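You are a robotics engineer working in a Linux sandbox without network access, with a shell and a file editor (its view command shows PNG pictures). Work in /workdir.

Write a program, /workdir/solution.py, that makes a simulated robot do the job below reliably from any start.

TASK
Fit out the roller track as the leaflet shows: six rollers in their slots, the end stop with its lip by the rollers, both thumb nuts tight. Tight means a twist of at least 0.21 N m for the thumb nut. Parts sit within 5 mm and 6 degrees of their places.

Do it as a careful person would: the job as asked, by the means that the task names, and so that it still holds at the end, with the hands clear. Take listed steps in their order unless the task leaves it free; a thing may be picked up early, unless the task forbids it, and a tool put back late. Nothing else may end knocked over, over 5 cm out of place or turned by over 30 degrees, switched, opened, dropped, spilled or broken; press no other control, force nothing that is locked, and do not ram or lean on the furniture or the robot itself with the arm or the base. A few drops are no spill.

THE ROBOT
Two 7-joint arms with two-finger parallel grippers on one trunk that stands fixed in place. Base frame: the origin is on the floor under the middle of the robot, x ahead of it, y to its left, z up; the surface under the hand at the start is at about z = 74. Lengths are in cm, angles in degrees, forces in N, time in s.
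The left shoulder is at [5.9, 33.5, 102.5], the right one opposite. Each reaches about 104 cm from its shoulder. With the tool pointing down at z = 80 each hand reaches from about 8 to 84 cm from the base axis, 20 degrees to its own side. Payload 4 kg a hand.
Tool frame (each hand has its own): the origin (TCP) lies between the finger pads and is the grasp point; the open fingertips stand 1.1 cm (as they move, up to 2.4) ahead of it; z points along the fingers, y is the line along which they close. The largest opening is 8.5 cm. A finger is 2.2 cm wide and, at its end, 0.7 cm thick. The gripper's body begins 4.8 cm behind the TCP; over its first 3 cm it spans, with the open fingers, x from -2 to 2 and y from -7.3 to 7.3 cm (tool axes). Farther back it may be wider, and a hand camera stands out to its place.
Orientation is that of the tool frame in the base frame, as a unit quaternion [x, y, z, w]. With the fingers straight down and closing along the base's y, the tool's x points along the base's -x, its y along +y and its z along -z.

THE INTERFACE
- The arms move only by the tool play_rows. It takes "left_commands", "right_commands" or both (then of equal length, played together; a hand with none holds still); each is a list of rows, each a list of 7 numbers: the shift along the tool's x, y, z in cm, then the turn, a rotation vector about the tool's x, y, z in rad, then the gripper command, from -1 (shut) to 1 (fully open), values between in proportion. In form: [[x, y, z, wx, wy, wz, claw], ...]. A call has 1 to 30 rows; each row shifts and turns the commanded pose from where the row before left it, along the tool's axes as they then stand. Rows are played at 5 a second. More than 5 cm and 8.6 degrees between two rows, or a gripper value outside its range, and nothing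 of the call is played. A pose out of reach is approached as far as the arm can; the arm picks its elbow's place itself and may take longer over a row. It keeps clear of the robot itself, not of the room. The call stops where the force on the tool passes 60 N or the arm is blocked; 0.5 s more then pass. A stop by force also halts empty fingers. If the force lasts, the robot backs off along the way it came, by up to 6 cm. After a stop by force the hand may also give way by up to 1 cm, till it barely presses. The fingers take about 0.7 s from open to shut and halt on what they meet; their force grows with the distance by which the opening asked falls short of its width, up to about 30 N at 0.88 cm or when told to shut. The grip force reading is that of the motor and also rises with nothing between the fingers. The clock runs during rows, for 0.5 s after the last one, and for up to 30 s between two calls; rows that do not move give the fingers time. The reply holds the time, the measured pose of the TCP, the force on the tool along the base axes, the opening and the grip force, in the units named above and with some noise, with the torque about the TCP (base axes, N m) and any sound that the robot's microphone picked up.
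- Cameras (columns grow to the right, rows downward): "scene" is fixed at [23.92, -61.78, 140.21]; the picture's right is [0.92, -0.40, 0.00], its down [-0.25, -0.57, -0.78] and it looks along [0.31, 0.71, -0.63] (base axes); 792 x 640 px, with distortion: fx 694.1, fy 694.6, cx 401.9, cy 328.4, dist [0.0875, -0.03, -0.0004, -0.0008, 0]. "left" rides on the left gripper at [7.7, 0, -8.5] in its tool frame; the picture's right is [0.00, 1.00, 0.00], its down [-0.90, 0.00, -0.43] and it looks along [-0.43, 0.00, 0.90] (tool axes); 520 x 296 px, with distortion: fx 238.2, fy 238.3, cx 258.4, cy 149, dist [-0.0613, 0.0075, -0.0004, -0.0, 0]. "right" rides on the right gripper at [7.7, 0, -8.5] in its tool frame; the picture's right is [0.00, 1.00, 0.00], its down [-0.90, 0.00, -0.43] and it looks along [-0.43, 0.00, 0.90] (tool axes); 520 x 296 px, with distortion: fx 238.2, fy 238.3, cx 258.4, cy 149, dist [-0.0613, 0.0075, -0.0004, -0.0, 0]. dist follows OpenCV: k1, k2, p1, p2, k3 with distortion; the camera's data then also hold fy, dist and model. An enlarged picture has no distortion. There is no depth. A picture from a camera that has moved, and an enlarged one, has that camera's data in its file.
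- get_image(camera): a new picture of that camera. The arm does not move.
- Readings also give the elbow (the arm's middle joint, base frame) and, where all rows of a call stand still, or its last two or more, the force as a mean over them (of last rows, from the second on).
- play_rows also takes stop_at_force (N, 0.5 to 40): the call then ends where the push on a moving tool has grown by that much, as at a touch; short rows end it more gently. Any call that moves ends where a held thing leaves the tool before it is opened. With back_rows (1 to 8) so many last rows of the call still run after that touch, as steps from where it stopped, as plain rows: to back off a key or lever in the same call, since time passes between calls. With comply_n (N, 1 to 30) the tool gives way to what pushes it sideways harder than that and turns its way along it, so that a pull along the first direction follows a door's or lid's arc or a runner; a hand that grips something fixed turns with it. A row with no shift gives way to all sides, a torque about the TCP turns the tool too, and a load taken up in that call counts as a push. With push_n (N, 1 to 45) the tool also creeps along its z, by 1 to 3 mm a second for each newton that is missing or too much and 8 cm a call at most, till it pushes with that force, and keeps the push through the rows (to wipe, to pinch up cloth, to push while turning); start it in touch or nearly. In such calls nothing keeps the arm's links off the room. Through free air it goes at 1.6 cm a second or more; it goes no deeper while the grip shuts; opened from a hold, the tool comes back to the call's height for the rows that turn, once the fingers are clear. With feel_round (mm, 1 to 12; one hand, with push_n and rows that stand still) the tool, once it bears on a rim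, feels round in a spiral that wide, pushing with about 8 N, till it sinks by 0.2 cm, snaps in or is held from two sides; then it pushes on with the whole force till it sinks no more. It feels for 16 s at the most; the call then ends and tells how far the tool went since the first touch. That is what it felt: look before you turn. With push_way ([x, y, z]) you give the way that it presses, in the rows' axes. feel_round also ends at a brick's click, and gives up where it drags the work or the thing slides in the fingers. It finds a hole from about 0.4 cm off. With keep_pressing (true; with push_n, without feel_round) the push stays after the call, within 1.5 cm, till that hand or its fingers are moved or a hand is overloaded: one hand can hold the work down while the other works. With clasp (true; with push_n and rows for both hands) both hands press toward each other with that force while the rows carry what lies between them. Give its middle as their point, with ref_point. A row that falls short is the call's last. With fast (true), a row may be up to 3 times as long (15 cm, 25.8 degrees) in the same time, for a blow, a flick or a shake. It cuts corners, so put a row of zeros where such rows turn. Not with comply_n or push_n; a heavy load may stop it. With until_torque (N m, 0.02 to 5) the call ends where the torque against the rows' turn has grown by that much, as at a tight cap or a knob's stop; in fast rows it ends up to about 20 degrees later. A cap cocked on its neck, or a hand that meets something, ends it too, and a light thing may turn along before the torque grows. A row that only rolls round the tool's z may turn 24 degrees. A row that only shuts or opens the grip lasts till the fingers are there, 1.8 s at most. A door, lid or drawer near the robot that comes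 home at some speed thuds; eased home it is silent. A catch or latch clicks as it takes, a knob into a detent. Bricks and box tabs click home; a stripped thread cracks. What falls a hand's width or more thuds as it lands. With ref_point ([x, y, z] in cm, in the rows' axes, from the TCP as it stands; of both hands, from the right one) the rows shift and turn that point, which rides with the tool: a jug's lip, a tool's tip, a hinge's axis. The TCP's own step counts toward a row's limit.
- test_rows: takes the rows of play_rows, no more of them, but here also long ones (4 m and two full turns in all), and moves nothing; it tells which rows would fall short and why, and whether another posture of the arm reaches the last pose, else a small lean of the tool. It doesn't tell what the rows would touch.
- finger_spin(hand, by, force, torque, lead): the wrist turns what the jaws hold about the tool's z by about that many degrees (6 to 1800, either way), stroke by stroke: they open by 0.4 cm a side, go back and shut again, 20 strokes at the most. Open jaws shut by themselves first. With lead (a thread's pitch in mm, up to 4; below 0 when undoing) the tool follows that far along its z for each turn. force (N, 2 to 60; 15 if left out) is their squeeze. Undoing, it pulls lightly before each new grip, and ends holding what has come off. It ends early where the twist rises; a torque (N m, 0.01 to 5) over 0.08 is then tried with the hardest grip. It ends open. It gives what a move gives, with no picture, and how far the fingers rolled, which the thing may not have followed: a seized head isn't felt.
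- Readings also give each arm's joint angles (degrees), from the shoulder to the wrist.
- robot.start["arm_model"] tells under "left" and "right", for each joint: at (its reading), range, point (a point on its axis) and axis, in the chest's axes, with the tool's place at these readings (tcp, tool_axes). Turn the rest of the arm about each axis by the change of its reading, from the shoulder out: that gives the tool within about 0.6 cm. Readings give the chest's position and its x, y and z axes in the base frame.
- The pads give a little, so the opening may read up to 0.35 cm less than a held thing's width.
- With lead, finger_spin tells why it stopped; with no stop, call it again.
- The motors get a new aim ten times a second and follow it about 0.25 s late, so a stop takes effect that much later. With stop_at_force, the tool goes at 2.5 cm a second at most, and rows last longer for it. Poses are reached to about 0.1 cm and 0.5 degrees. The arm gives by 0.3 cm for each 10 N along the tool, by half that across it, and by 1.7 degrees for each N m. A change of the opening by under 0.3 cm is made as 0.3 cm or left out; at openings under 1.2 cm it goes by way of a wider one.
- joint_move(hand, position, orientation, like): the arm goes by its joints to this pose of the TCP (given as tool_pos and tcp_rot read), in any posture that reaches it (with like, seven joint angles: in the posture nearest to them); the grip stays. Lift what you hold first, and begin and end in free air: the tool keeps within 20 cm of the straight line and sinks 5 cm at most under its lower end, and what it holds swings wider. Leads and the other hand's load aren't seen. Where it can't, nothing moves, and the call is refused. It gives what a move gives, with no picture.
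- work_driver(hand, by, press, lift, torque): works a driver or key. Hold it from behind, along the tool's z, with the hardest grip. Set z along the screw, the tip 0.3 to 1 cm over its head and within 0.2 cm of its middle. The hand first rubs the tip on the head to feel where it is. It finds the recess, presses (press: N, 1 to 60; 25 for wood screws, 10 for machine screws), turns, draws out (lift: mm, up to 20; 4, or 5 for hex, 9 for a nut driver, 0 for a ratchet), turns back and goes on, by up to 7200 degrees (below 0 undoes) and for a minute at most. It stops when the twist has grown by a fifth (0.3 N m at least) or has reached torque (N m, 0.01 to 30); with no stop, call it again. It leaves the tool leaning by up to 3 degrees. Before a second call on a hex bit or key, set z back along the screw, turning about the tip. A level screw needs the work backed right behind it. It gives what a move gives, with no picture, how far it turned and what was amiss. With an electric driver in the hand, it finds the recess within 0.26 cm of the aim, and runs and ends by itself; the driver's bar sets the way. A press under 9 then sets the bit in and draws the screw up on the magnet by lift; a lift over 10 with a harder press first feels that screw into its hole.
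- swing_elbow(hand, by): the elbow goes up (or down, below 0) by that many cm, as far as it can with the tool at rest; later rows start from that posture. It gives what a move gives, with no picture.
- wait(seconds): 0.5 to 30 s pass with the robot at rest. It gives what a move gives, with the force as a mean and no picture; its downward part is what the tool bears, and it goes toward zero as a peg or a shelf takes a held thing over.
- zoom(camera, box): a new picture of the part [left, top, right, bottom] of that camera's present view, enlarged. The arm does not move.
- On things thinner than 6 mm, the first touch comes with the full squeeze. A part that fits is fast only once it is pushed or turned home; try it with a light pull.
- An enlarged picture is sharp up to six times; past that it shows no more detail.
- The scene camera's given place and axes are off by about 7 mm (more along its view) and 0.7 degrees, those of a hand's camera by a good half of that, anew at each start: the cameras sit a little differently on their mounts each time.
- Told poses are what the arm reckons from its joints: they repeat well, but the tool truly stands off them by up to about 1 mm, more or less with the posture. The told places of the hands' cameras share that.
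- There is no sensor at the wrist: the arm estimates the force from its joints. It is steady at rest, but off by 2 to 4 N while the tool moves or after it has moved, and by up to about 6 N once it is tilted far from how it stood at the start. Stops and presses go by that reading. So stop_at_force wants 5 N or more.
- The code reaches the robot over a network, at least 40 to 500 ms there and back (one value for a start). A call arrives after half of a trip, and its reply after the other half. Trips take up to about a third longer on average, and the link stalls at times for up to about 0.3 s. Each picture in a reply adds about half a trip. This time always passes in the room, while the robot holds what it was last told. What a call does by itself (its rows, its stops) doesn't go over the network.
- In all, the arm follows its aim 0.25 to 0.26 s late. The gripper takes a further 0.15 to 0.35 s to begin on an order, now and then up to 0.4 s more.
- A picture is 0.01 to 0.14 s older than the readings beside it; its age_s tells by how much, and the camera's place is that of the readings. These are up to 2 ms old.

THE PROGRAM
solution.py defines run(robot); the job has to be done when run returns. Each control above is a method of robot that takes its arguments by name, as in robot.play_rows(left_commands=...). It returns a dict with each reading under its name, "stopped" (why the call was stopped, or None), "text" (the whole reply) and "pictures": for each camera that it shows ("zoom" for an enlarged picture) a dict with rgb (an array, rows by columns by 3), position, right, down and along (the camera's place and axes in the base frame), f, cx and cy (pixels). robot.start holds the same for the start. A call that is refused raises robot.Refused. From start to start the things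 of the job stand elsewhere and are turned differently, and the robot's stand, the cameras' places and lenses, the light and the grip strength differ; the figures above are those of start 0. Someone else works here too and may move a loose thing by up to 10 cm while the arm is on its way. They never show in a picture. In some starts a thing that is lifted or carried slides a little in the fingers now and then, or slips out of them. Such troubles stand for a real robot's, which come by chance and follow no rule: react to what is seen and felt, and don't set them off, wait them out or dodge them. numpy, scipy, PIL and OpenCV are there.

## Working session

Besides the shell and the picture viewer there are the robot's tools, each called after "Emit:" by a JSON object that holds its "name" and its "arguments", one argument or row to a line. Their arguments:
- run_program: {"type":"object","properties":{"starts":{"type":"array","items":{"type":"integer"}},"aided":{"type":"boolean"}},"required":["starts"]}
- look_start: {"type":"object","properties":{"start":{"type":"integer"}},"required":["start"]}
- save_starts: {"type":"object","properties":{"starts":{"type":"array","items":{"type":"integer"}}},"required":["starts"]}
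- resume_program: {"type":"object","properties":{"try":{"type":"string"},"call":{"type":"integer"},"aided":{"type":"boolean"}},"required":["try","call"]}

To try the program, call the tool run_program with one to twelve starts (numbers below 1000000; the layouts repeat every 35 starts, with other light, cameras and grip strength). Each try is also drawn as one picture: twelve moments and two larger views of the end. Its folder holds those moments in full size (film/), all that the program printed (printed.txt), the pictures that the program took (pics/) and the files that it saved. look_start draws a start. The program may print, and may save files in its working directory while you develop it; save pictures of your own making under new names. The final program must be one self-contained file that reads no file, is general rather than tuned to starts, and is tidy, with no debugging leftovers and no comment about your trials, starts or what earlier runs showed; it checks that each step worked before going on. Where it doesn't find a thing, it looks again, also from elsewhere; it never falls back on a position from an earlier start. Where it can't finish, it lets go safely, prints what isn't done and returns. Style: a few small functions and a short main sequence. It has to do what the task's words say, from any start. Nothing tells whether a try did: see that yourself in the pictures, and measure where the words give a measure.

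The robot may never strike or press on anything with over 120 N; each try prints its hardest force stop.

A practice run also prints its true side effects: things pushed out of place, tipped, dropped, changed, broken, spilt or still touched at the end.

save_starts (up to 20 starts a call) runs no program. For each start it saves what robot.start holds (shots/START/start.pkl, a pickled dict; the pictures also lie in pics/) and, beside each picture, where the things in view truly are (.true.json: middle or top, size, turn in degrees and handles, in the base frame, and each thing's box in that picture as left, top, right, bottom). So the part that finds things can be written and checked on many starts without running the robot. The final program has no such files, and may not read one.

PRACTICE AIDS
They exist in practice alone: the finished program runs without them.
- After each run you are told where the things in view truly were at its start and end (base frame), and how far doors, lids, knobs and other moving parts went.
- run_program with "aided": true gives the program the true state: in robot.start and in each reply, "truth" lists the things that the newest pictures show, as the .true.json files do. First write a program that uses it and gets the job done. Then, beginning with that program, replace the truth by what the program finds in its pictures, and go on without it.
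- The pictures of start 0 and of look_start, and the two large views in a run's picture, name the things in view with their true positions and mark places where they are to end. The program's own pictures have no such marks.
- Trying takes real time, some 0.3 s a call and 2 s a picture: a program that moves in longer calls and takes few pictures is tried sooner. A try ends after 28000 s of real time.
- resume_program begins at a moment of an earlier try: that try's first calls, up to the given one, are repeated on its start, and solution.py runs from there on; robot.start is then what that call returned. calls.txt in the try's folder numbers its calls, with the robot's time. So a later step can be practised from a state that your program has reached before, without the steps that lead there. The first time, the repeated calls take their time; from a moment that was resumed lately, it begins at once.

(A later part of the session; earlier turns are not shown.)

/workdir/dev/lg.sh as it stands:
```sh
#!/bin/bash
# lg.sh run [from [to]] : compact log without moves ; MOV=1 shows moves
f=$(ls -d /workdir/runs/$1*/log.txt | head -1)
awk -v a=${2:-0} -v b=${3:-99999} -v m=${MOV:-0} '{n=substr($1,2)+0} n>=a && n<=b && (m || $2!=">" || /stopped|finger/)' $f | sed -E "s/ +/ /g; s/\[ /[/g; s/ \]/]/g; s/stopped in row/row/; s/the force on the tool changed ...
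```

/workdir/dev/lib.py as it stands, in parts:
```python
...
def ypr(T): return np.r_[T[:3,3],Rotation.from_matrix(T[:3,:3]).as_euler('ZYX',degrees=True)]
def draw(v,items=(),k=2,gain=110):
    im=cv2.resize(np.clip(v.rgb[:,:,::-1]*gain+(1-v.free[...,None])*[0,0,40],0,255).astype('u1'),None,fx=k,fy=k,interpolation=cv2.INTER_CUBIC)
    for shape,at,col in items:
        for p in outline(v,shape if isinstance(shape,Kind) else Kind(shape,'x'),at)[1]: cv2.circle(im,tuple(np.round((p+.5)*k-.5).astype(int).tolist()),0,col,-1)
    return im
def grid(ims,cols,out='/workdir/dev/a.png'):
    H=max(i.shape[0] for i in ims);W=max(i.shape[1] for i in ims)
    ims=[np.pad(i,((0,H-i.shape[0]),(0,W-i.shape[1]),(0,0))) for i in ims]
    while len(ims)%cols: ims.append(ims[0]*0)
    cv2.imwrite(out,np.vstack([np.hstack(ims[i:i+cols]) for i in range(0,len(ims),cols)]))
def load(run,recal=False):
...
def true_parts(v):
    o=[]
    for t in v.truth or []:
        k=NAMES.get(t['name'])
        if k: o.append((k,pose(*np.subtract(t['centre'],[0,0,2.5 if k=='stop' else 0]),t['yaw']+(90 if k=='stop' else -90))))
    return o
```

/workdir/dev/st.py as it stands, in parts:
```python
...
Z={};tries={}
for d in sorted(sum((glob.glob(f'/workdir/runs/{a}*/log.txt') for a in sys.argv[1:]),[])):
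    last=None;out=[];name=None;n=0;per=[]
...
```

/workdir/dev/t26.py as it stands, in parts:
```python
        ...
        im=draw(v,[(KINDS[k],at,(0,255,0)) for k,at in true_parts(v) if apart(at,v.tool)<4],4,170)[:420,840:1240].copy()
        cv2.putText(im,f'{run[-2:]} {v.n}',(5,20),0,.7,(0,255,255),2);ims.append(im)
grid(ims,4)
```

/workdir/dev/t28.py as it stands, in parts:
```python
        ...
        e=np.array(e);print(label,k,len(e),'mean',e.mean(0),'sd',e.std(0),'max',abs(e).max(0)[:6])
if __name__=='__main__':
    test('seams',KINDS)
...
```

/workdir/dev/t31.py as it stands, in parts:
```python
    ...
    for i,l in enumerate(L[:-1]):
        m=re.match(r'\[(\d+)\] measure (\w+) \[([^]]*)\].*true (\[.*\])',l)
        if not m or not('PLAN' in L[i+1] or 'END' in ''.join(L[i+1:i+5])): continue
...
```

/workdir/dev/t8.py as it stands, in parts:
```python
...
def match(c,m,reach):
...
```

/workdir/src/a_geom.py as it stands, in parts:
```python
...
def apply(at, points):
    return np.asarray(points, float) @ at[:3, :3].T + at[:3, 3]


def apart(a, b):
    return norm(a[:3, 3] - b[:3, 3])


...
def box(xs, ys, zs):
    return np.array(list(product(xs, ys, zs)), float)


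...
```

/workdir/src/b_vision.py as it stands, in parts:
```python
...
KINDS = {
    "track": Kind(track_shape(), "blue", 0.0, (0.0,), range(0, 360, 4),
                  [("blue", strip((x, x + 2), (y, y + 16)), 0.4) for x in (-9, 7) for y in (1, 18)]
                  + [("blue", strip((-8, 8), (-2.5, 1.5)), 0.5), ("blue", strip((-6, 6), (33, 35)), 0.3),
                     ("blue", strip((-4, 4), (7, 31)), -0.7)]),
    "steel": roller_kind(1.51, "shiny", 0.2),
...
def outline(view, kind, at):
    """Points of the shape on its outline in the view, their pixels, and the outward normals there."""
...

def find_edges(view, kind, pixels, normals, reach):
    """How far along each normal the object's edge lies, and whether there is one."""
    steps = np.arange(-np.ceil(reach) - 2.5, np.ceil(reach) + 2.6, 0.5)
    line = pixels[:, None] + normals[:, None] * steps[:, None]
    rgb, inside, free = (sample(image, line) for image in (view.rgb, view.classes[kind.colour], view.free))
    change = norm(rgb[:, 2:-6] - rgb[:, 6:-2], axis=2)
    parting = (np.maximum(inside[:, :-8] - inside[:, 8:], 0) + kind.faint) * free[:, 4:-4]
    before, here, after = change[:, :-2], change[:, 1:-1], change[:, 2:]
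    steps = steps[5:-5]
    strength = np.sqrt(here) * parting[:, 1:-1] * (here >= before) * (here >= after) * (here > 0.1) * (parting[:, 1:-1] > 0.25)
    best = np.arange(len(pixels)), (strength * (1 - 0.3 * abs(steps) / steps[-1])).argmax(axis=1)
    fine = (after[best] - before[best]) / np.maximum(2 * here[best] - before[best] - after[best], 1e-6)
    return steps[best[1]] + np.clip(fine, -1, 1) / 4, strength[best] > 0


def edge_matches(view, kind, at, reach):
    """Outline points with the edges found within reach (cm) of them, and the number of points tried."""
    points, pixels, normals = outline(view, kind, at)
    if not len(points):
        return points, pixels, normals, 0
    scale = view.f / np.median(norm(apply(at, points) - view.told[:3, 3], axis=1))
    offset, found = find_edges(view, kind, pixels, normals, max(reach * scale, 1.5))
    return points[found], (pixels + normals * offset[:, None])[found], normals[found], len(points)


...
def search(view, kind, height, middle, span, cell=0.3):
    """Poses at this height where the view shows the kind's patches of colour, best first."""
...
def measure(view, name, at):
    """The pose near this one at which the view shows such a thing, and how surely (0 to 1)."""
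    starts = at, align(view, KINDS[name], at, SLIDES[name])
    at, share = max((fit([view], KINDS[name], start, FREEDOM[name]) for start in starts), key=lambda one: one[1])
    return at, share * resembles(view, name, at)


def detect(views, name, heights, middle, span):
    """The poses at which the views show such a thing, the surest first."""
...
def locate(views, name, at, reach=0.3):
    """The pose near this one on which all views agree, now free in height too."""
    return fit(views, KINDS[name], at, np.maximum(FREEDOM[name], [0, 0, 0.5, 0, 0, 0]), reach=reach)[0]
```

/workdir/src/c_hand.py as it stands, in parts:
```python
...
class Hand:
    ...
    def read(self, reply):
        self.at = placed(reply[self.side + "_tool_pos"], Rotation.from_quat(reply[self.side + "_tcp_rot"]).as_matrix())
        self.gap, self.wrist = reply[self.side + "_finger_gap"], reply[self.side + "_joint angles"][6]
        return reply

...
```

View /workdir/dev/a.png

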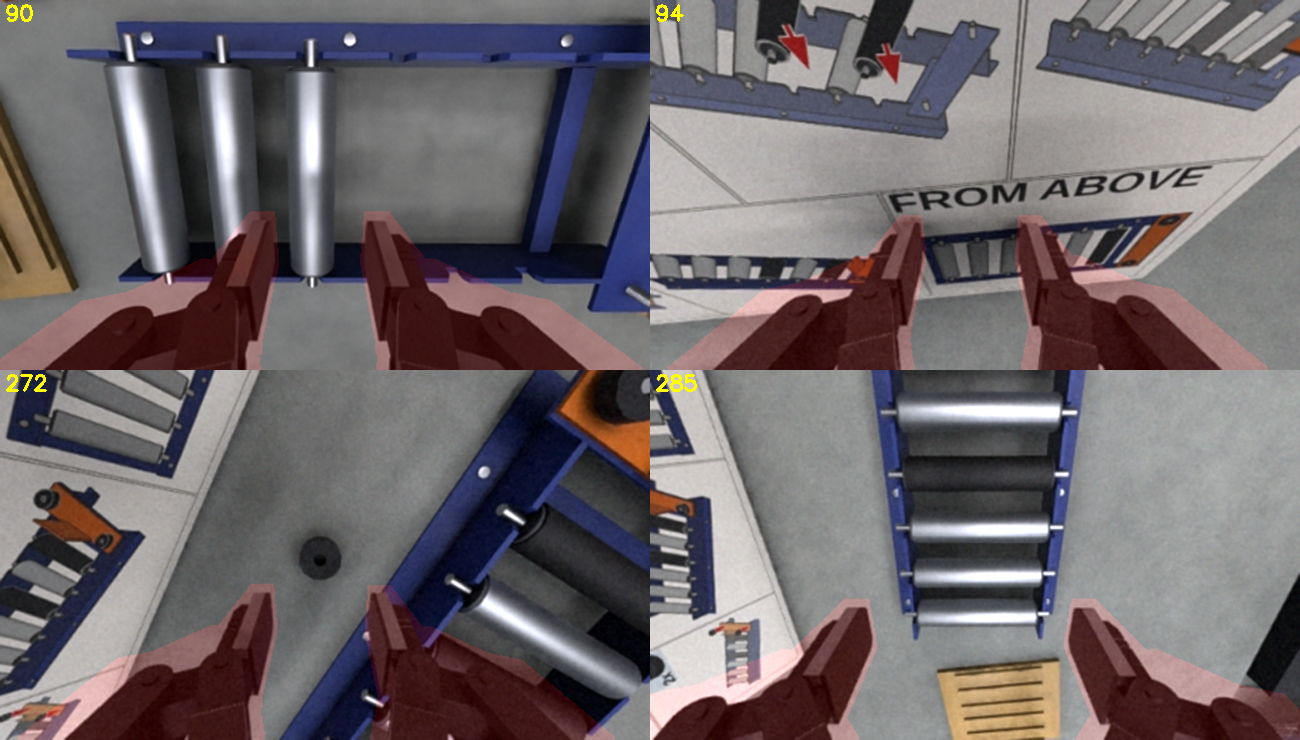

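```bash
cd /workdir && dev/lg.sh 015_start80 180 301 | grep -vE "survey track|PLAN" | cut -c1-200;  dev/lg.sh 015_start87 160 200 | grep -vE "survey track|PLAN" | cut -c1-200; cat > dev/t32.py <<'EOF'
exec(open('/workdir/dev/lib.py').read())
run,a,b=sys.argv[1],int(sys.argv[2]),int(sys.argv[3]);V=load(run);views=[v for n,v in V.items() if a<=n<=b and v.gap>8.4];track=views[0].hand.track
true={}
for v in views:
    for k,at in true_parts(v): true[k,tuple(at[:3,3].round(0))]=at
for name in sys.argv[4:]:
  for height in KINDS[name].heights:
    for v in views:
        for g in search(v,KINDS[name],height,apply(track,[2,16,0])[:2],(28,56)):
            at,sh=measure(v,name,g);d=min(apart(at,t) for (k,_),t in true.items() if k==name)
            if sh>.45: print(name,height,v.n,ypr(inv(track)@at)[:5].round(1),round(sh,2),'TRUE' if d<1 else f'fp {d:.1f}')
EOF
python3 dev/t32.py 015_start85 4 28 steel
```

```text
[184] sight rubber slip [.02 .01 .01 .01 -.08 .] goal [.03 .03 . -.02] miss [.01 -.02 -.06 .31] sh [.69 .7 .69 .82] ERR [.1 -.15 -.06] -.0 true [60.0, -2.0, 78.0] tilt 90
[187] measure rubber [60.15 -2.22 78.01 -.83 -.09 .] sh .49 [.49 .49] ERR [.15 -.22 .01] -.8 true [60.0, -2.0, 78.0] tilt 90
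[187] SETBACK in release the part has not stayed where it was put
[211] loose rubber [61.1 -2.3 77.6 -.1 .2] stop [45.6 -5.9 74.1 -89.9 .3] nut [70.4 -1.4 74.8 . .] nut [42.6 -20.8 74.8 . .]
[214] measure rubber [59.92 -2.31 77.68 -2.43 .28 -.01] sh .43 [.34 .43] ERR [-.08 -.31 -.32] -2.4 true [60.0, -2.0, 78.0] tilt 90
[214] SETBACK in pick the part is not where it was
[238] loose rubber [60.9 -2.2 77.9 .1 -.1] stop [45.5 -5.9 74.1 -90.1 .1] nut [42.5 -20.8 74.9 . .] nut [70.4 -1.4 74.7 . .]
[241] measure rubber [60.08 -2.16 77.93 -.2 -.07 .] sh .65 [.46 .65] ERR [.08 -.16 -.07] -.2 true [60.0, -2.0, 78.0] tilt 90
[243] measure rubber [61. -2.28 78.67 -.43 -.29 -.] sh .00 [.56 .72] ERR [1. -.28 .67] -.4 true [60.0, -2.0, 78.0] tilt 90
[243] SETBACK in pick the part is not where it was
[267] loose rubber [61.1 -2.3 77.4 0 .] stop [45.5 -5.9 74. -90.1 -.] nut [42.6 -20.8 74.9 . .] nut [70.4 -1.4 74.8 . .]
[270] measure rubber [59.67 -2.09 77.46 -.16 .04 .] sh .59 [.29 .59] ERR [-.33 -.09 -.54] -.2 true [60.0, -2.0, 78.0] tilt 90
[272] measure rubber [60.08 -2.13 77.98 -.06 -.12 .] sh .80 [.8 .8] ERR [.08 -.13 -.02] -.1 true [60.0, -2.0, 78.0] tilt 90
[274] gripping rubber gap 3.02 ERR [.08 -.13 -.01] -.1 true [60.0, -2.0, 78.0] tilt 90
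[277] measure rubber [60.16 -2.23 78.02 -1.52 -.03 .] sh .42 [.42 .42] ERR [.16 -.23 .02] -1.5 true [60.0, -2.0, 78.0] tilt 90
[277] SETBACK in release the part has not stayed where it was put
[301] loose rubber [61.1 -2.3 77.4 -.3 .1] stop [45.5 -5.8 74. -89.9 .3] nut [42.6 -20.8 74.7 . .] nut [70.4 -1.4 74.7 . .]
[301] Traceback (most recent call last):
[301] END cpu 151
[161] sight rubber slip [.02 .02 .04 .07 .8 .] goal [-.03 .12 . .01] miss [. -.06 0 -.46] sh [.78 .79 .78 .6] ERR [-.01 -.08 -.] -.2 true [60.0, -1.9, 78.0] tilt 90
[164] measure rubber [60.14 -2.07 78.06 -.99 -.02 .] sh .50 [.5 .5] ERR [.14 -.17 .06] -1.0 true [60.0, -1.9, 78.0] tilt 90
[164] SETBACK in release the part has not stayed where it was put
[188] loose rubber [61.2 -2.2 77.3 -.4 .] stop [75.1 14.8 73.9 -76.5 -.1] nut [45.6 -12. 74.8 . .] nut [72.9 -15.5 74.8 . .]
[191] measure rubber [59.93 -1.92 77.44 -.41 .16 .] sh .54 [.26 .54] ERR [-.07 -.02 -.56] -.4 true [60.0, -1.9, 78.0] tilt 90
[193] measure rubber [59.99 -2. 77.93 -.37 -.05 .] sh .70 [.7 .7] ERR [-.01 -.1 -.07] -.4 true [60.0, -1.9, 78.0] tilt 90
[195] gripping rubber gap 3.03 ERR [.01 -.09 .01] -.4 true [60.0, -1.9, 78.0] tilt 90
[198] measure rubber [60.2 -2.13 78.09 -1.38 . .] sh .63 [.62 .63] ERR [.1 -.13 .09] -1.4 true [60.1, -2.0, 78.0] tilt 90
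[198] released rubber off [.21 -.09 .2 -1.3 -.1 -.] ERR [.13 -.12 .2] -1.3 true [60.1, -2.0, 78.0] tilt 90
steel 2.1 5 [ -8.  -20.1   2.1 164.2  -0. ] 0.89 TRUE
steel 2.1 5 [ -6.4 -14.1   2.1 164.2  -0. ] 0.86 TRUE
steel 2.1 5 [-3.1 45.5  2.1  7.1  0. ] 0.96 TRUE
steel 2.1 7 [-4.5 57.8  2.1  7.  -0.1] 0.9 TRUE
steel 2.1 7 [-3.  45.4  2.1  6.8  0. ] 0.84 TRUE
steel 2.1 7 [-4.5 57.8  2.1  7.1 -0.1] 0.89 TRUE
steel 2.1 10 [-3.  45.4  2.1  7.2  0. ] 0.91 TRUE
steel 2.1 10 [-3.  45.4  2.1  7.2  0. ] 0.88 TRUE
steel 2.1 10 [-3.  45.4  2.1  7.3  0. ] 0.95 TRUE
steel 2.1 13 [-4.6 57.7  2.1  7.4  0. ] 0.75 TRUE
steel 2.1 13 [-3.  45.3  2.1  6.9  0. ] 0.89 TRUE
steel 2.1 13 [  -4.6   57.7    2.1 -173.4    0.1] 0.8 TRUE
steel 2.1 13 [  -3.    45.4    2.1 -173.2    0. ] 0.93 TRUE
steel 2.1 15 [-3.  45.7  2.1  5.9 -0. ] 0.68 TRUE
steel 2.1 15 [  -3.1   45.5    2.1 -177.    -0. ] 0.51 TRUE
steel 2.1 15 [-3.  45.7  2.1  9.6  0.1] 0.55 TRUE
steel 2.1 17 [-4.6 57.8  2.1  6.6 -0. ] 0.96 TRUE
steel 2.1 17 [ 23.7   9.    2.1 103.9  -0.1] 0.47 fp 38.0
steel 2.1 17 [26.8  7.8  2.1 89.5 -0.1] 0.69 fp 39.8
steel 2.1 17 [26.7 12.3  2.1 91.7  0. ] 0.55 fp 42.3
steel 2.1 17 [26.6  4.8  2.1 87.8 -0.1] 0.56 fp 38.1
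steel 2.1 19 [-3.2 45.5  2.1  7.  -0.1] 0.83 TRUE
steel 2.1 23 [ -8.1 -20.3   2.1 164.1  -0. ] 0.9 TRUE
steel 2.1 23 [ -6.4 -14.2   2.1 164.3   0. ] 0.96 TRUE
steel 2.1 23 [ -8.1 -20.3   2.1 164.2  -0. ] 0.93 TRUE
steel 2.1 23 [ -6.4 -14.2   2.1 164.2  -0. ] 0.95 TRUE
steel 2.1 25 [ -8.3 -20.1   2.1 164.3   0.1] 0.86 TRUE
steel 2.1 25 [ -6.5 -14.1   2.1 164.4   0. ] 0.89 TRUE
steel 2.1 25 [ -8.3 -20.1   2.1 164.3   0.1] 0.88 TRUE
steel 2.1 25 [ -8.3 -20.1   2.1 164.1   0. ] 0.88 TRUE
steel 2.1 25 [ -6.3 -13.7   2.1 159.4   0. ] 0.47 TRUE
steel 2.1 25 [ -6.5 -14.1   2.1 164.3  -0. ] 0.86 TRUE
steel 2.1 27 [ -6.6 -14.4   2.1 164.6   0. ] 0.73 TRUE
steel 2.1 27 [ -8.3 -20.5   2.1 165.1   0.1] 0.79 TRUE
steel 2.1 27 [ -6.6 -14.4   2.1 165.4   0.1] 0.68 TRUE
steel 2.1 27 [ -6.6 -14.4   2.1 164.8   0. ] 0.67 TRUE
steel 4.4 7 [-3.7 44.4  4.4  6.7  0. ] 0.88 fp 2.3
steel 4.4 10 [-3.5 43.6  4.4  6.5 -0. ] 0.67 fp 2.7
steel 4.4 10 [29.5 18.8  4.4 91.9 -0. ] 0.47 fp 42.1
steel 4.4 13 [-4.8 56.1  4.4  6.9  0. ] 0.69 fp 2.6
steel 4.4 13 [-3.4 44.6  4.4  6.6  0. ] 0.48 fp 2.2
steel 4.4 13 [-2.3 56.5  4.4  6.  -0. ] 0.51 fp 3.3
steel 4.4 13 [-2.4 44.7  4.3  7.7 -0. ] 0.51 fp 2.2
steel 4.4 15 [  -0.8   43.4    4.4 -174.4    0.1] 0.55 fp 3.7
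steel 4.4 17 [25.5 10.   4.4 89.7 -0. ] 0.67 fp 40.1
steel 4.4 17 [25.5  6.9  4.4 89.8  0.1] 0.59 fp 38.3
steel 4.4 23 [ -6.6 -12.4   4.4 164.9   0. ] 0.52 fp 2.6
steel 4.4 25 [ -5.5 -13.5   4.4 165.    0. ] 0.49 fp 2.4
steel 4.4 25 [ -6.4 -13.2   4.4 164.   -0. ] 0.46 fp 2.2
steel 4.4 27 [ -5.3 -12.    4.4 165.9   0. ] 0.61 fp 3.2
```

```bash
cd /workdir && cat > dev/t33.py <<'EOF'
# full pictures with true outlines
exec(open('/workdir/dev/lib.py').read())
ims=[]
for a in sys.argv[1:]:
    run,ns=a.split(':');V=load(run)
    for n in map(int,ns.split(',')):
        v=V[min(V,key=lambda k:abs(k-n))]
        im=draw(v,[(KINDS[k],at,(0,255,0)) for k,at in true_parts(v) if apart(at,v.tool)<11],1.5,170)
        cv2.putText(im,f'{run[-2:]} {v.n}',(5,20),0,.7,(0,255,255),2);ims.append(im)
grid(ims,2)
EOF
python3 dev/t33.py 015_start80:187,214,277 015_start87:164
```

```text
(no output)
```

View /workdir/dev/a.png

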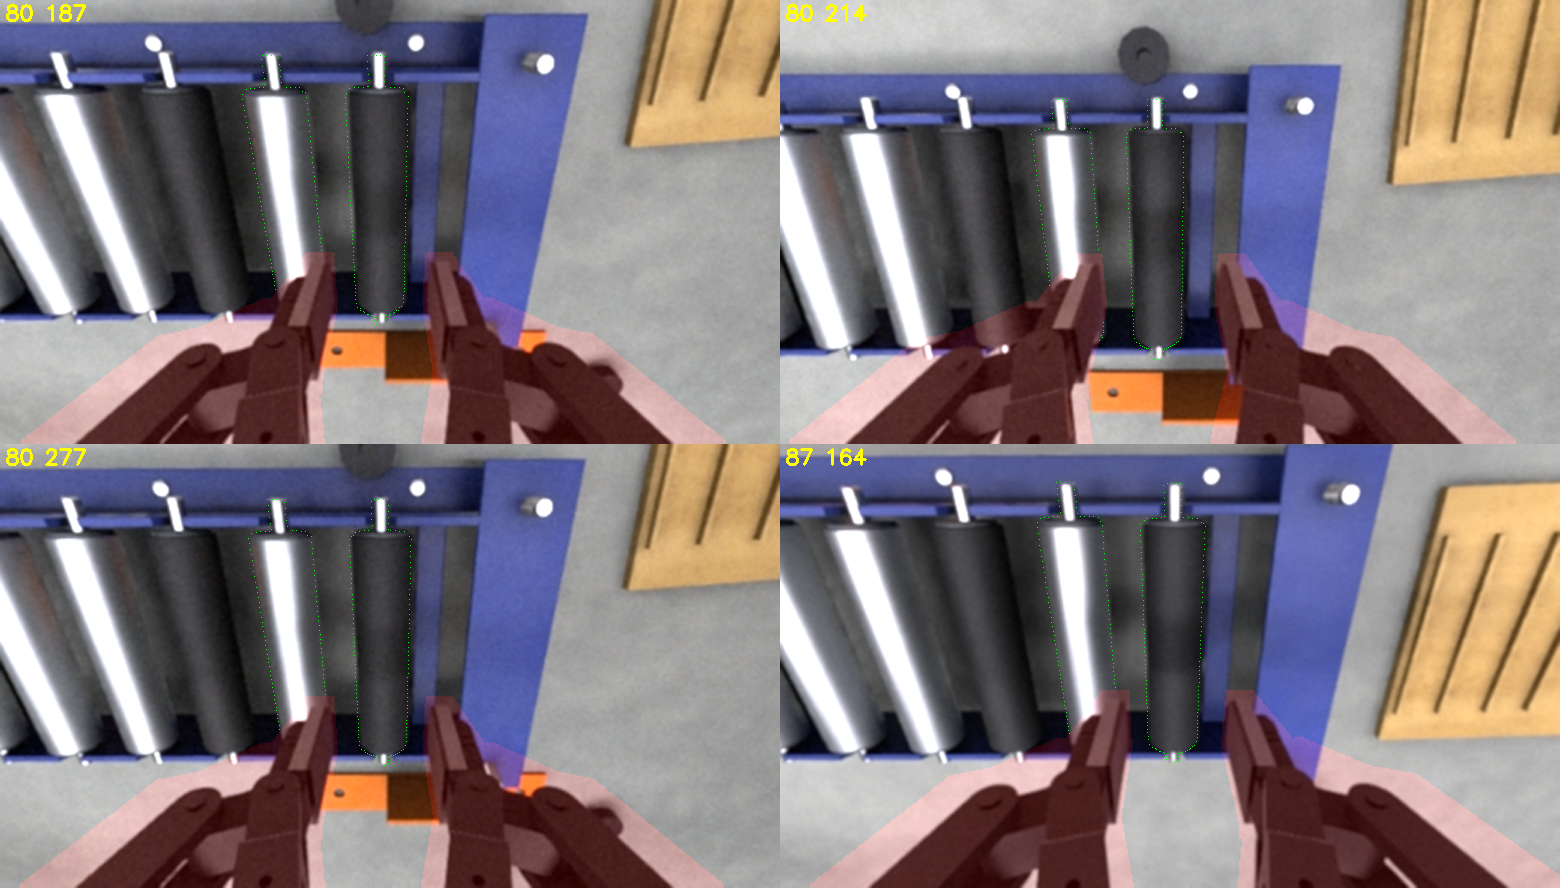

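```bash
cd /workdir && W=500 dev/lg.sh 015_start85 20 31; cat > dev/t34.py <<'EOF'
import pickle,sys,glob,numpy as np
# distinct resting places of loose parts over a run
for run in sys.argv[1:]:
  for f in sorted(glob.glob(f'/workdir/runs/{run}*/log.pkl')):
    d=pickle.load(open(f,'rb'));seen={};T=d['hands']['left'][2]
    for p in d['pics']:
        for t in p['truth'] or []:
            z={'steel roller':76.3,'rubber roller':76.3,'end stop':76.5,'thumb nut':74.8}.get(t['name']);c=np.array(t['centre'])
            if z and c[2]<z+.25 and (t['name']!='thumb nut' and t['name']!='end stop' or abs(c[0]-T[0,3]+16)>2 and abs(c[0]-T[0,3]+20.5)>.5):
                L=seen.setdefault(t['name'],[])
                if all(np.linalg.norm(c-o)>.5 for o,_ in L): L.append((c,p['n']))
    print(f.split('/')[-2],{k:[(c.tolist(),n) for c,n in L] for k,L in seen.items() if len(L)>{'steel roller':4,'end stop':1}.get(k,2)})
EOF
python3 dev/t34.py 015 014_start7[2356] 008
```

```text
[31] survey track [59.99 -3.8 74. . . .] mounts [.11 -.09 -.6 -.11] [.1 .2 1.02 -.12] cpu 61
[31] loose steel [56.9 41.5 76.2 6.8 -.2] steel [51.8 -24. 76. 164. .2] steel [53.5 -17.8 76.2 164.5 .3] steel [88.4 8.8 76. -3.9 -.1] rubber [56.2 47.7 76.2 6.9 -.1] rubber [5.520e+01 -1.180e+01 7.620e+01 1.644e+02 -1.000e-01] stop [74.5 29.3 73.9 -78.4 -.] nut [75.1 11.7 74.8 . .] nut [74.7 4.2 74.9 . .]
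[31] PLAN steel left final cost 11.3 take [57. 42. 78. -173. . -.] give [60. 28. 80. -180. 0 .]
015_start77 {}
015_start78 {}
015_start79 {}
015_start80 {}
015_start81 {}
015_start82 {}
015_start83 {}
015_start84 {}
015_start85 {'thumb nut': [([75.1, 11.7, 74.8], 3), ([74.7, 4.2, 74.8], 3), ([71.8, -0.8, 74.8], 281)]}
015_start86 {}
015_start87 {}
015_start94 {}
014_start72 {}
014_start73 {}
014_start75 {}
014_start76 {}
008_start45 {'thumb nut': [([70.3, -1.3, 74.8], 3), ([63.3, -0.6, 74.8], 3), ([56.0, 10.6, 74.8], 61)]}
008_start70 {}
```

```bash
cd /workdir && python3 - <<'EOF'
exec(open('/workdir/dev/lib.py').read())
V=load('015_start85');print([(n,v.hand.side) for n,v in V.items() if n<35])
views=[v for n,v in V.items() if 6<n<=31];track=views[0].hand.track
for v in views:
    for g in search(v,KINDS['steel'],2.1,apply(track,[2,16,0])[:2],(28,56)):
        at,sh=measure(v,'steel',g)
        if sh>.45 and (at[0,3]>75 or at[1,3]>50): print(v.n,ypr(at).round(1),sh)
f=detect(views,'steel',[2.1],apply(track,[2,16,0])[:2],(28,56))
for a in f: print(ypr(a),ypr(locate(views,'steel',a,.6)))
EOF
```

```text
[(3, 'left'), (5, 'left'), (7, 'left'), (10, 'left'), (13, 'left'), (15, 'left'), (17, 'left'), (19, 'left'), (23, 'right'), (25, 'right'), (27, 'right'), (29, 'right'), (31, 'right')]
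7 [55.5 54.  76.1  7.  -0.1 -0. ] 0.8974358974358975
7 [55.5 54.  76.1  7.1 -0.1 -0. ] 0.8928571428571429
13 [55.3 53.9 76.1  7.4  0.  -0. ] 0.75
13 [  55.4   53.9   76.1 -173.4    0.1    0. ] 0.8021978021978022
17 [55.4 53.9 76.1  6.6 -0.   0. ] 0.9615384615384616
17 [ 83.7   5.2  76.1 104.   -0.1  -0. ] 0.46808510638297873
17 [86.8  4.  76.1 89.5 -0.1 -0. ] 0.6875
17 [86.7  8.5 76.1 91.7  0.  -0. ] 0.5510204081632653
17 [86.6  1.  76.1 87.8 -0.1 -0. ] 0.5625
[55.4  53.95 76.09  6.56 -0.    0.  ] [55.41 53.75 76.36  6.82 -0.11 -0.  ]
[ 53.6  -18.02  76.1  164.28   0.01   0.  ] [ 53.5  -17.84  76.26 164.48   0.18   0.  ]
[56.97 41.62 76.1   7.28  0.04 -0.  ] [56.96 41.5  76.25  6.8  -0.17 -0.  ]
[ 51.93 -24.07  76.06 164.17  -0.02   0.  ] [ 51.77 -23.97  76.04 164.03   0.26  -0.  ]
[86.8   4.03 76.08 89.53 -0.08 -0.  ] [86.64  4.09 76.49 90.37 -0.12 -0.  ]
```

```bash
cd /workdir && python3 - <<'EOF'
exec(open('/workdir/dev/lib.py').read())
V=load('015_start85')
for lo in (6,9):
  views=[v for n,v in V.items() if lo<n<=31];track=views[0].hand.track
  if lo==6: views=[v for v in views if v.n!=19]
  f=detect(views,'steel',[2.1],apply(track,[2,16,0])[:2],(28,56))
  for a in f: print(ypr(a),ypr(locate(views,'steel',a,.6)))
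EOF
MOV=1 dev/lg.sh 015_start85 0 31 | cut -c1-90 | head -24
```

```text
[55.4  53.95 76.09  6.56 -0.    0.  ] [55.41 53.75 76.36  6.82 -0.11 -0.  ]
[ 53.6  -18.02  76.1  164.28   0.01   0.  ] [ 53.52 -17.8   76.34 164.3   -0.26   0.  ]
[56.97 41.62 76.1   7.28  0.04 -0.  ] [56.95 41.47 76.32  6.86  0.01 -0.  ]
[ 51.93 -24.07  76.06 164.17  -0.02   0.  ] [ 51.77 -23.97  76.04 164.03   0.26  -0.  ]
[86.8   4.03 76.08 89.53 -0.08 -0.  ] [86.64  4.09 76.49 90.37 -0.12 -0.  ]
[55.4  53.95 76.09  6.56 -0.    0.  ] [55.43 54.25 75.7   6.72 -0.01  0.  ]
[ 53.6  -18.02  76.1  164.28   0.01   0.  ] [ 53.48 -17.85  76.23 164.41   0.15   0.  ]
[56.97 41.62 76.1   7.28  0.04 -0.  ] [56.95 41.5  76.25  6.85 -0.18 -0.  ]
[ 51.93 -24.07  76.06 164.17  -0.02   0.  ] [ 51.77 -23.97  76.04 164.03   0.26  -0.  ]
[86.8   4.03 76.08 89.53 -0.08 -0.  ] [86.77  3.99 76.23 89.95 -0.24 -0.  ]
[1] > play_r r 18 t=4.2 [37.94 -42.04 99.96 -89.92 .24 .08] gap 8.53 F [2.7, 1.4, -1.1] Tz
[2] > play_r l 14 t=7.7 [52.99 7.89 103.95 . .11 .] gap 8.53 F [-.2, 1.0, -.4] Tz .07 q7 -
[4] > play_r l 10 t=13.0 [55.09 3.52 103.98 .11 .23 .11] gap 8.53 F [.3, 2.6, .8] Tz -.1 q
[6] > play_r l 12 t=19.1 [45.13 25. 103.82 -.46 -.34 -.11] gap 8.53 F [.8, 1.2, .6] Tz -.0
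[8] > play_r l 2 t=23.4 [45.13 25. 103.83 -.46 -.34 -.11] gap 8.53 F [.8, 1.1, .6] Tz -.07
[9] > play_r l 9 t=25.9 [49.73 17.97 100.04 15.63 -.1 -.13] gap 8.53 F [.5, 2.1, .6] Tz .0
[11] > play_r l 30 t=32.8 [57.22 35.32 98.52 161.81 -.23 .04] gap 8.53 F [-.3, .7, .8] Tz 
[12] > play_r l 12 t=36.0 [59.64 41.06 97.91 90.65 .08 .08] gap 8.53 F [.2, .6, .3] Tz .06
[14] > play_r l 13 t=39.5 [59.67 17.06 95.99 90.16 -.24 -.08] gap 8.53 F [.0, 1.9, -.5] Tz
[16] > play_r l 21 t=44.6 [62.69 29.06 98.06 -179.65 .54 -25.18] gap 8.53 F [-1.2, 1.4, .5
[18] > play_r l 11 t=47.8 [62.69 16.05 88.56 -179.77 -.34 .11] gap 8.53 F [-1.1, 2.6, -.8]
[20] > play_r r 2 t=49.1 [37.95 -42.03 99.97 -89.92 .24 .08] gap 8.53 F [1.5, .0, -1.3] Tz
[21] > play_r l 18 t=53.4 [37.99 41.84 100.07 90. .16 .16] gap 8.53 F [-2.2, .5, .5] Tz .0
[22] > play_r r 19 t=57.9 [50.01 5.97 99.82 -15.17 -.24 -.08] gap 8.53 F [1.3, -.4, .0] Tz
[24] > play_r r 16 t=62.0 [60.17 -16.87 98.04 -89.19 0 .16] gap 8.53 F [.7, .2, -1.1] Tz .
[26] > play_r r 13 t=65.5 [59.76 7. 95.99 -89.84 . .] gap 8.53 F [1.4, -.2, .3] Tz -.14 q7
[28] > play_r r 21 t=70.6 [63. -4.85 98.02 -179.3 .27 -25.07] gap 8.53 F [1.7, 2.1, 1.5] T
[30] > play_r r 10 t=73.8 [62.76 7.93 88.46 -179.77 .12 -.34] gap 8.53 F [.8, .9, .8] Tz .
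[31] survey track [59.99 -3.8 74. . . .] mounts [.11 -.09 -.6 -.11] [.1 .2 1.02 -.12] cpu 
[31] loose steel [56.9 41.5 76.2 6.8 -.2] steel [51.8 -24. 76. 164. .2] steel [53.5 -17.8 
[31] PLAN steel left final cost 11.3 take [57. 42. 78. -173. . -.] give [60. 28. 80. -180.
 File "solution.py", line 942, in run
 _run(LOG)
 ~~~~^^^^^
```

```bash
cd /workdir && python3 - <<'EOF'
exec(open('/workdir/dev/lib.py').read())
V=load('015_start85')
print([t for n,v in V.items() if n>280 for t in v.truth if t['name']=='thumb nut'][:2])
EOF
cat > dev/t35.py <<'EOF'
# replay of release / pick measurements: errors and shares
import sys
exec(open('/workdir/dev/lib.py').read())
import re
R=[]
for d in sorted(glob.glob('/workdir/runs/015*')):
    run=d.split('/')[-1];V=load(run);L=open(d+'/log.txt').read().split('\n')
    for i,l in enumerate(L[:-1]):
        m=re.match(r'\[(\d+)\] measure (\w+) \[([^]]*)\].*true (\[.*\])',l)
        if not m or run[-2:]=='94' and int(m[1])>230: continue
        v=V[int(m[1])];name=m[2];true=min((at for k,at in true_parts(v) if k==name),key=lambda a:apart(a,v.tool))
        if apart(true,v.tool)>14: continue
        R.append((run,v,name,true,name+(' placed' if true[2,3]>77.5 else ' loose')+(' near' if apart(true,v.tool)<6.5 else '')))
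def test(label,kinds=None,only=''):
    E={}
    if kinds: KINDS.update(kinds)
    for run,v,name,true,tag in R:
        if only not in tag: continue
        at,sh=measure(v,name,true);b=locate([v],name,at)
        E.setdefault(tag,[]).append(np.r_[(inv(true)@b)[:3,3],ypr(inv(true)@b)[3],sh])
    for k,e in sorted(E.items()):
        e=np.array(e);print(f'{label} {k:18}',len(e),'mean',e.mean(0),'max',abs(e).max(0)[:4],'min share',np.sort(e[:,4])[:3])
if __name__=='__main__':
    test('base')
    import inspect
    src=open('/workdir/src/b_vision.py').read();src=src[src.index('def find_edges'):src.index('def edge_matches')]
    exec(src.replace("(here > 0.1)","(here > 0.03 + 0.07 * rgb[:, 5:-5].mean(axis=2))"));test('rel')
EOF
python3 dev/t35.py
```

```text
[{'name': 'thumb nut', 'centre': [71.8, -0.8, 74.8], 'size': [3.0, 3.0, 1.6], 'yaw': -108.0, 'tilt': 0, 'foot_top_z': [74.0, 75.6]}, {'name': 'thumb nut', 'centre': [67.6, -3.8, 80.2], 'size': [3.0, 3.0, 1.6], 'yaw': -125.0, 'tilt': 0, 'foot_top_z': [79.4, 81.0]}]
base nut loose          38 mean [ 0.01 -0.01 -0.13  0.    1.  ] max [0.16 0.22 0.32 0.  ] min share [1. 1. 1.]
base nut loose near     30 mean [ 0.01 -0.01 -0.09  0.    0.92] max [0.19 0.2  0.21 0.  ] min share [0.59 0.71 0.75]
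base nut placed         21 mean [ 0.   -0.01 -0.13  0.    0.72] max [0.14 0.18 0.33 0.  ] min share [0.   0.54 0.61]
base nut placed near    1 mean [-0.   -0.03 -0.05  0.    0.63] max [0.   0.03 0.05 0.  ] min share [0.63]
base rubber loose       24 mean [-0.07  0.01 -0.15 -0.06  0.97] max [0.15 0.18 0.25 0.56] min share [0.94 0.94 0.96]
base rubber loose near  24 mean [-0.06  0.   -0.05 -0.09  0.93] max [0.17 0.15 0.13 0.62] min share [0.89 0.89 0.89]
base rubber placed      30 mean [ 0.06 -0.07  0.13 -0.44  0.7 ] max [0.37 0.29 0.92 1.54] min share [0.42 0.45 0.47]
base rubber placed near 3 mean [ 0.05 -0.13 -0.01 -0.17  0.77] max [0.08 0.15 0.05 0.36] min share [0.72 0.79 0.8 ]
base steel loose        48 mean [-0.07  0.   -0.17 -0.1   0.9 ] max [0.14 0.15 0.28 0.64] min share [0.72 0.78 0.8 ]
base steel loose near   48 mean [-0.06 -0.   -0.1  -0.1   0.79] max [0.17 0.13 0.2  0.65] min share [0.58 0.6  0.64]
base steel placed       48 mean [ 0.04  0.   -0.02 -0.01  0.74] max [0.3  0.15 0.27 0.48] min share [0.52 0.55 0.6 ]
base stop loose         13 mean [ 0.01 -0.01 -0.06 -0.13  0.9 ] max [0.08 0.09 0.15 0.56] min share [0.67 0.71 0.87]
base stop loose near    12 mean [ 0.04 -0.06 -0.16  0.03  0.83] max [0.29 0.34 0.56 2.22] min share [0.48 0.64 0.73]
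base stop placed        11 mean [ 0.01  0.03 -0.14  0.08  0.92] max [0.11 0.11 0.3  0.38] min share [0.84 0.85 0.9 ]
rel nut loose          38 mean [ 0.01 -0.01 -0.13  0.    1.  ] max [0.16 0.22 0.32 0.  ] min share [1. 1. 1.]
rel nut loose near     30 mean [ 0.01 -0.01 -0.09  0.    0.92] max [0.19 0.2  0.21 0.  ] min share [0.71 0.75 0.75]
rel nut placed         21 mean [-0.   -0.01 -0.14  0.    0.72] max [0.14 0.18 0.33 0.  ] min share [0.   0.54 0.61]
rel nut placed near    1 mean [-0.   -0.03 -0.05  0.    0.63] max [0.   0.03 0.05 0.  ] min share [0.63]
rel rubber loose       24 mean [-0.07  0.01 -0.15 -0.06  0.98] max [0.15 0.18 0.25 0.56] min share [0.95 0.95 0.96]
rel rubber loose near  24 mean [-0.05  0.   -0.05 -0.09  0.94] max [0.17 0.15 0.13 0.62] min share [0.9  0.9  0.91]
rel rubber placed      30 mean [ 0.08 -0.07  0.12 -0.46  0.74] max [0.36 0.27 0.71 1.61] min share [0.44 0.48 0.53]
rel rubber placed near 3 mean [ 0.05 -0.13 -0.02 -0.16  0.81] max [0.08 0.14 0.08 0.36] min share [0.79 0.82 0.82]
rel steel loose        48 mean [-0.07  0.   -0.17 -0.1   0.94] max [0.14 0.14 0.28 0.64] min share [0.81 0.84 0.86]
rel steel loose near   48 mean [-0.06 -0.   -0.1  -0.11  0.86] max [0.17 0.13 0.2  0.67] min share [0.73 0.74 0.74]
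rel steel placed       48 mean [ 0.03 -0.   -0.03 -0.02  0.81] max [0.29 0.15 0.2  0.49] min share [0.67 0.68 0.69]
rel stop loose         13 mean [ 0.01 -0.01 -0.06 -0.13  0.9 ] max [0.08 0.09 0.15 0.56] min share [0.67 0.71 0.87]
rel stop loose near    12 mean [ 0.04 -0.06 -0.16  0.03  0.83] max [0.29 0.34 0.56 2.22] min share [0.48 0.64 0.73]
rel stop placed        11 mean [ 0.01  0.03 -0.14  0.08  0.92] max [0.11 0.11 0.3  0.38] min share [0.84 0.85 0.9 ]
```

```bash
cd /workdir && sed -i 's/(here > 0.1) \* (parting\[:, 1:-1\] > 0.25)/(here > noise) * (parting[:, 1:-1] > 0.25)/; s/^    steps = steps\[5:-5\]$/    steps, noise = steps[5:-5], 0.03 + 0.07 * rgb[:, 5:-5].mean(axis=2)/' src/b_vision.py && cat > dev/t36.py <<'EOF'
__name__='x';exec(open('/workdir/dev/t35.py').read())
ims=[]
for run,v,name,true,tag in R:
    if (run[-2:],v.n) in(('80',187),('80',277),('87',164)):
        im=draw(v,[],5,260);p,e,n,t=edge_matches(v,KINDS[name],true,.5)
        for q in outline(v,KINDS[name],true)[1]: cv2.circle(im,tuple(np.round((q+.5)*5-.5).astype(int).tolist()),1,(0,255,0),-1)
        for q in e: cv2.circle(im,tuple(np.round((q+.5)*5-.5).astype(int).tolist()),2,(0,0,255),-1)
        ims.append(im[100:1150,1050:1550])
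grid(ims,3)
k=KINDS['rubber'];test('base',{},'rubber')
test('streak',{'rubber':k._replace(holes=[box((6.5*s,7.9*s),(-.17,.17),[.4]) for s in(1,-1)])},'rubber')
test('plain',{'rubber':k._replace(colour='plain')},'rubber')
test('dark',{'rubber':k._replace(colour='dark')},'rubber')
EOF
python3 dev/t36.py
```

```text
base rubber loose       24 mean [-0.07  0.01 -0.15 -0.06  0.98] max [0.15 0.18 0.25 0.56] min share [0.95 0.95 0.96]
base rubber loose near  24 mean [-0.05  0.   -0.05 -0.09  0.94] max [0.17 0.15 0.13 0.62] min share [0.9  0.9  0.91]
base rubber placed      30 mean [ 0.08 -0.07  0.12 -0.46  0.74] max [0.36 0.27 0.71 1.61] min share [0.44 0.48 0.53]
base rubber placed near 3 mean [ 0.05 -0.13 -0.02 -0.16  0.81] max [0.08 0.14 0.08 0.36] min share [0.79 0.82 0.82]
streak rubber loose       24 mean [-0.05  0.01 -0.13 -0.03  0.91] max [0.13 0.17 0.22 0.55] min share [0.85 0.86 0.87]
streak rubber loose near  24 mean [-0.02  0.   -0.05 -0.04  0.8 ] max [0.12 0.14 0.13 0.53] min share [0.7  0.72 0.73]
streak rubber placed      30 mean [-0.   -0.02 -0.08 -0.01  0.81] max [0.14 0.15 0.17 0.39] min share [0.66 0.67 0.73]
streak rubber placed near 3 mean [ 0.05 -0.11 -0.09  0.13  0.75] max [0.08 0.14 0.1  0.15] min share [0.7  0.76 0.8 ]
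plain rubber loose       24 mean [-0.07  0.01 -0.15 -0.06  0.97] max [0.15 0.18 0.24 0.56] min share [0.95 0.95 0.96]
plain rubber loose near  24 mean [-0.05  0.   -0.05 -0.09  0.94] max [0.14 0.15 0.13 0.62] min share [0.88 0.89 0.89]
plain rubber placed      30 mean [ 0.12 -0.07  0.1  -0.54  0.72] max [0.36 0.27 0.56 1.76] min share [0.51 0.53 0.53]
plain rubber placed near 3 mean [ 0.11 -0.13  0.   -0.16  0.82] max [0.18 0.14 0.1  0.38] min share [0.78 0.84 0.84]
dark rubber loose       24 mean [-0.07  0.01 -0.15 -0.06  0.98] max [0.15 0.18 0.25 0.57] min share [0.95 0.95 0.96]
dark rubber loose near  24 mean [-0.06  0.   -0.06 -0.09  0.94] max [0.16 0.15 0.13 0.62] min share [0.89 0.9  0.91]
dark rubber placed      30 mean [ 0.09 -0.07  0.09 -0.51  0.73] max [0.36 0.28 0.76 1.96] min share [0.51 0.53 0.53]
dark rubber placed near 3 mean [ 0.11 -0.13  0.01 -0.18  0.78] max [0.18 0.15 0.1  0.38] min share [0.68 0.83 0.84]
```

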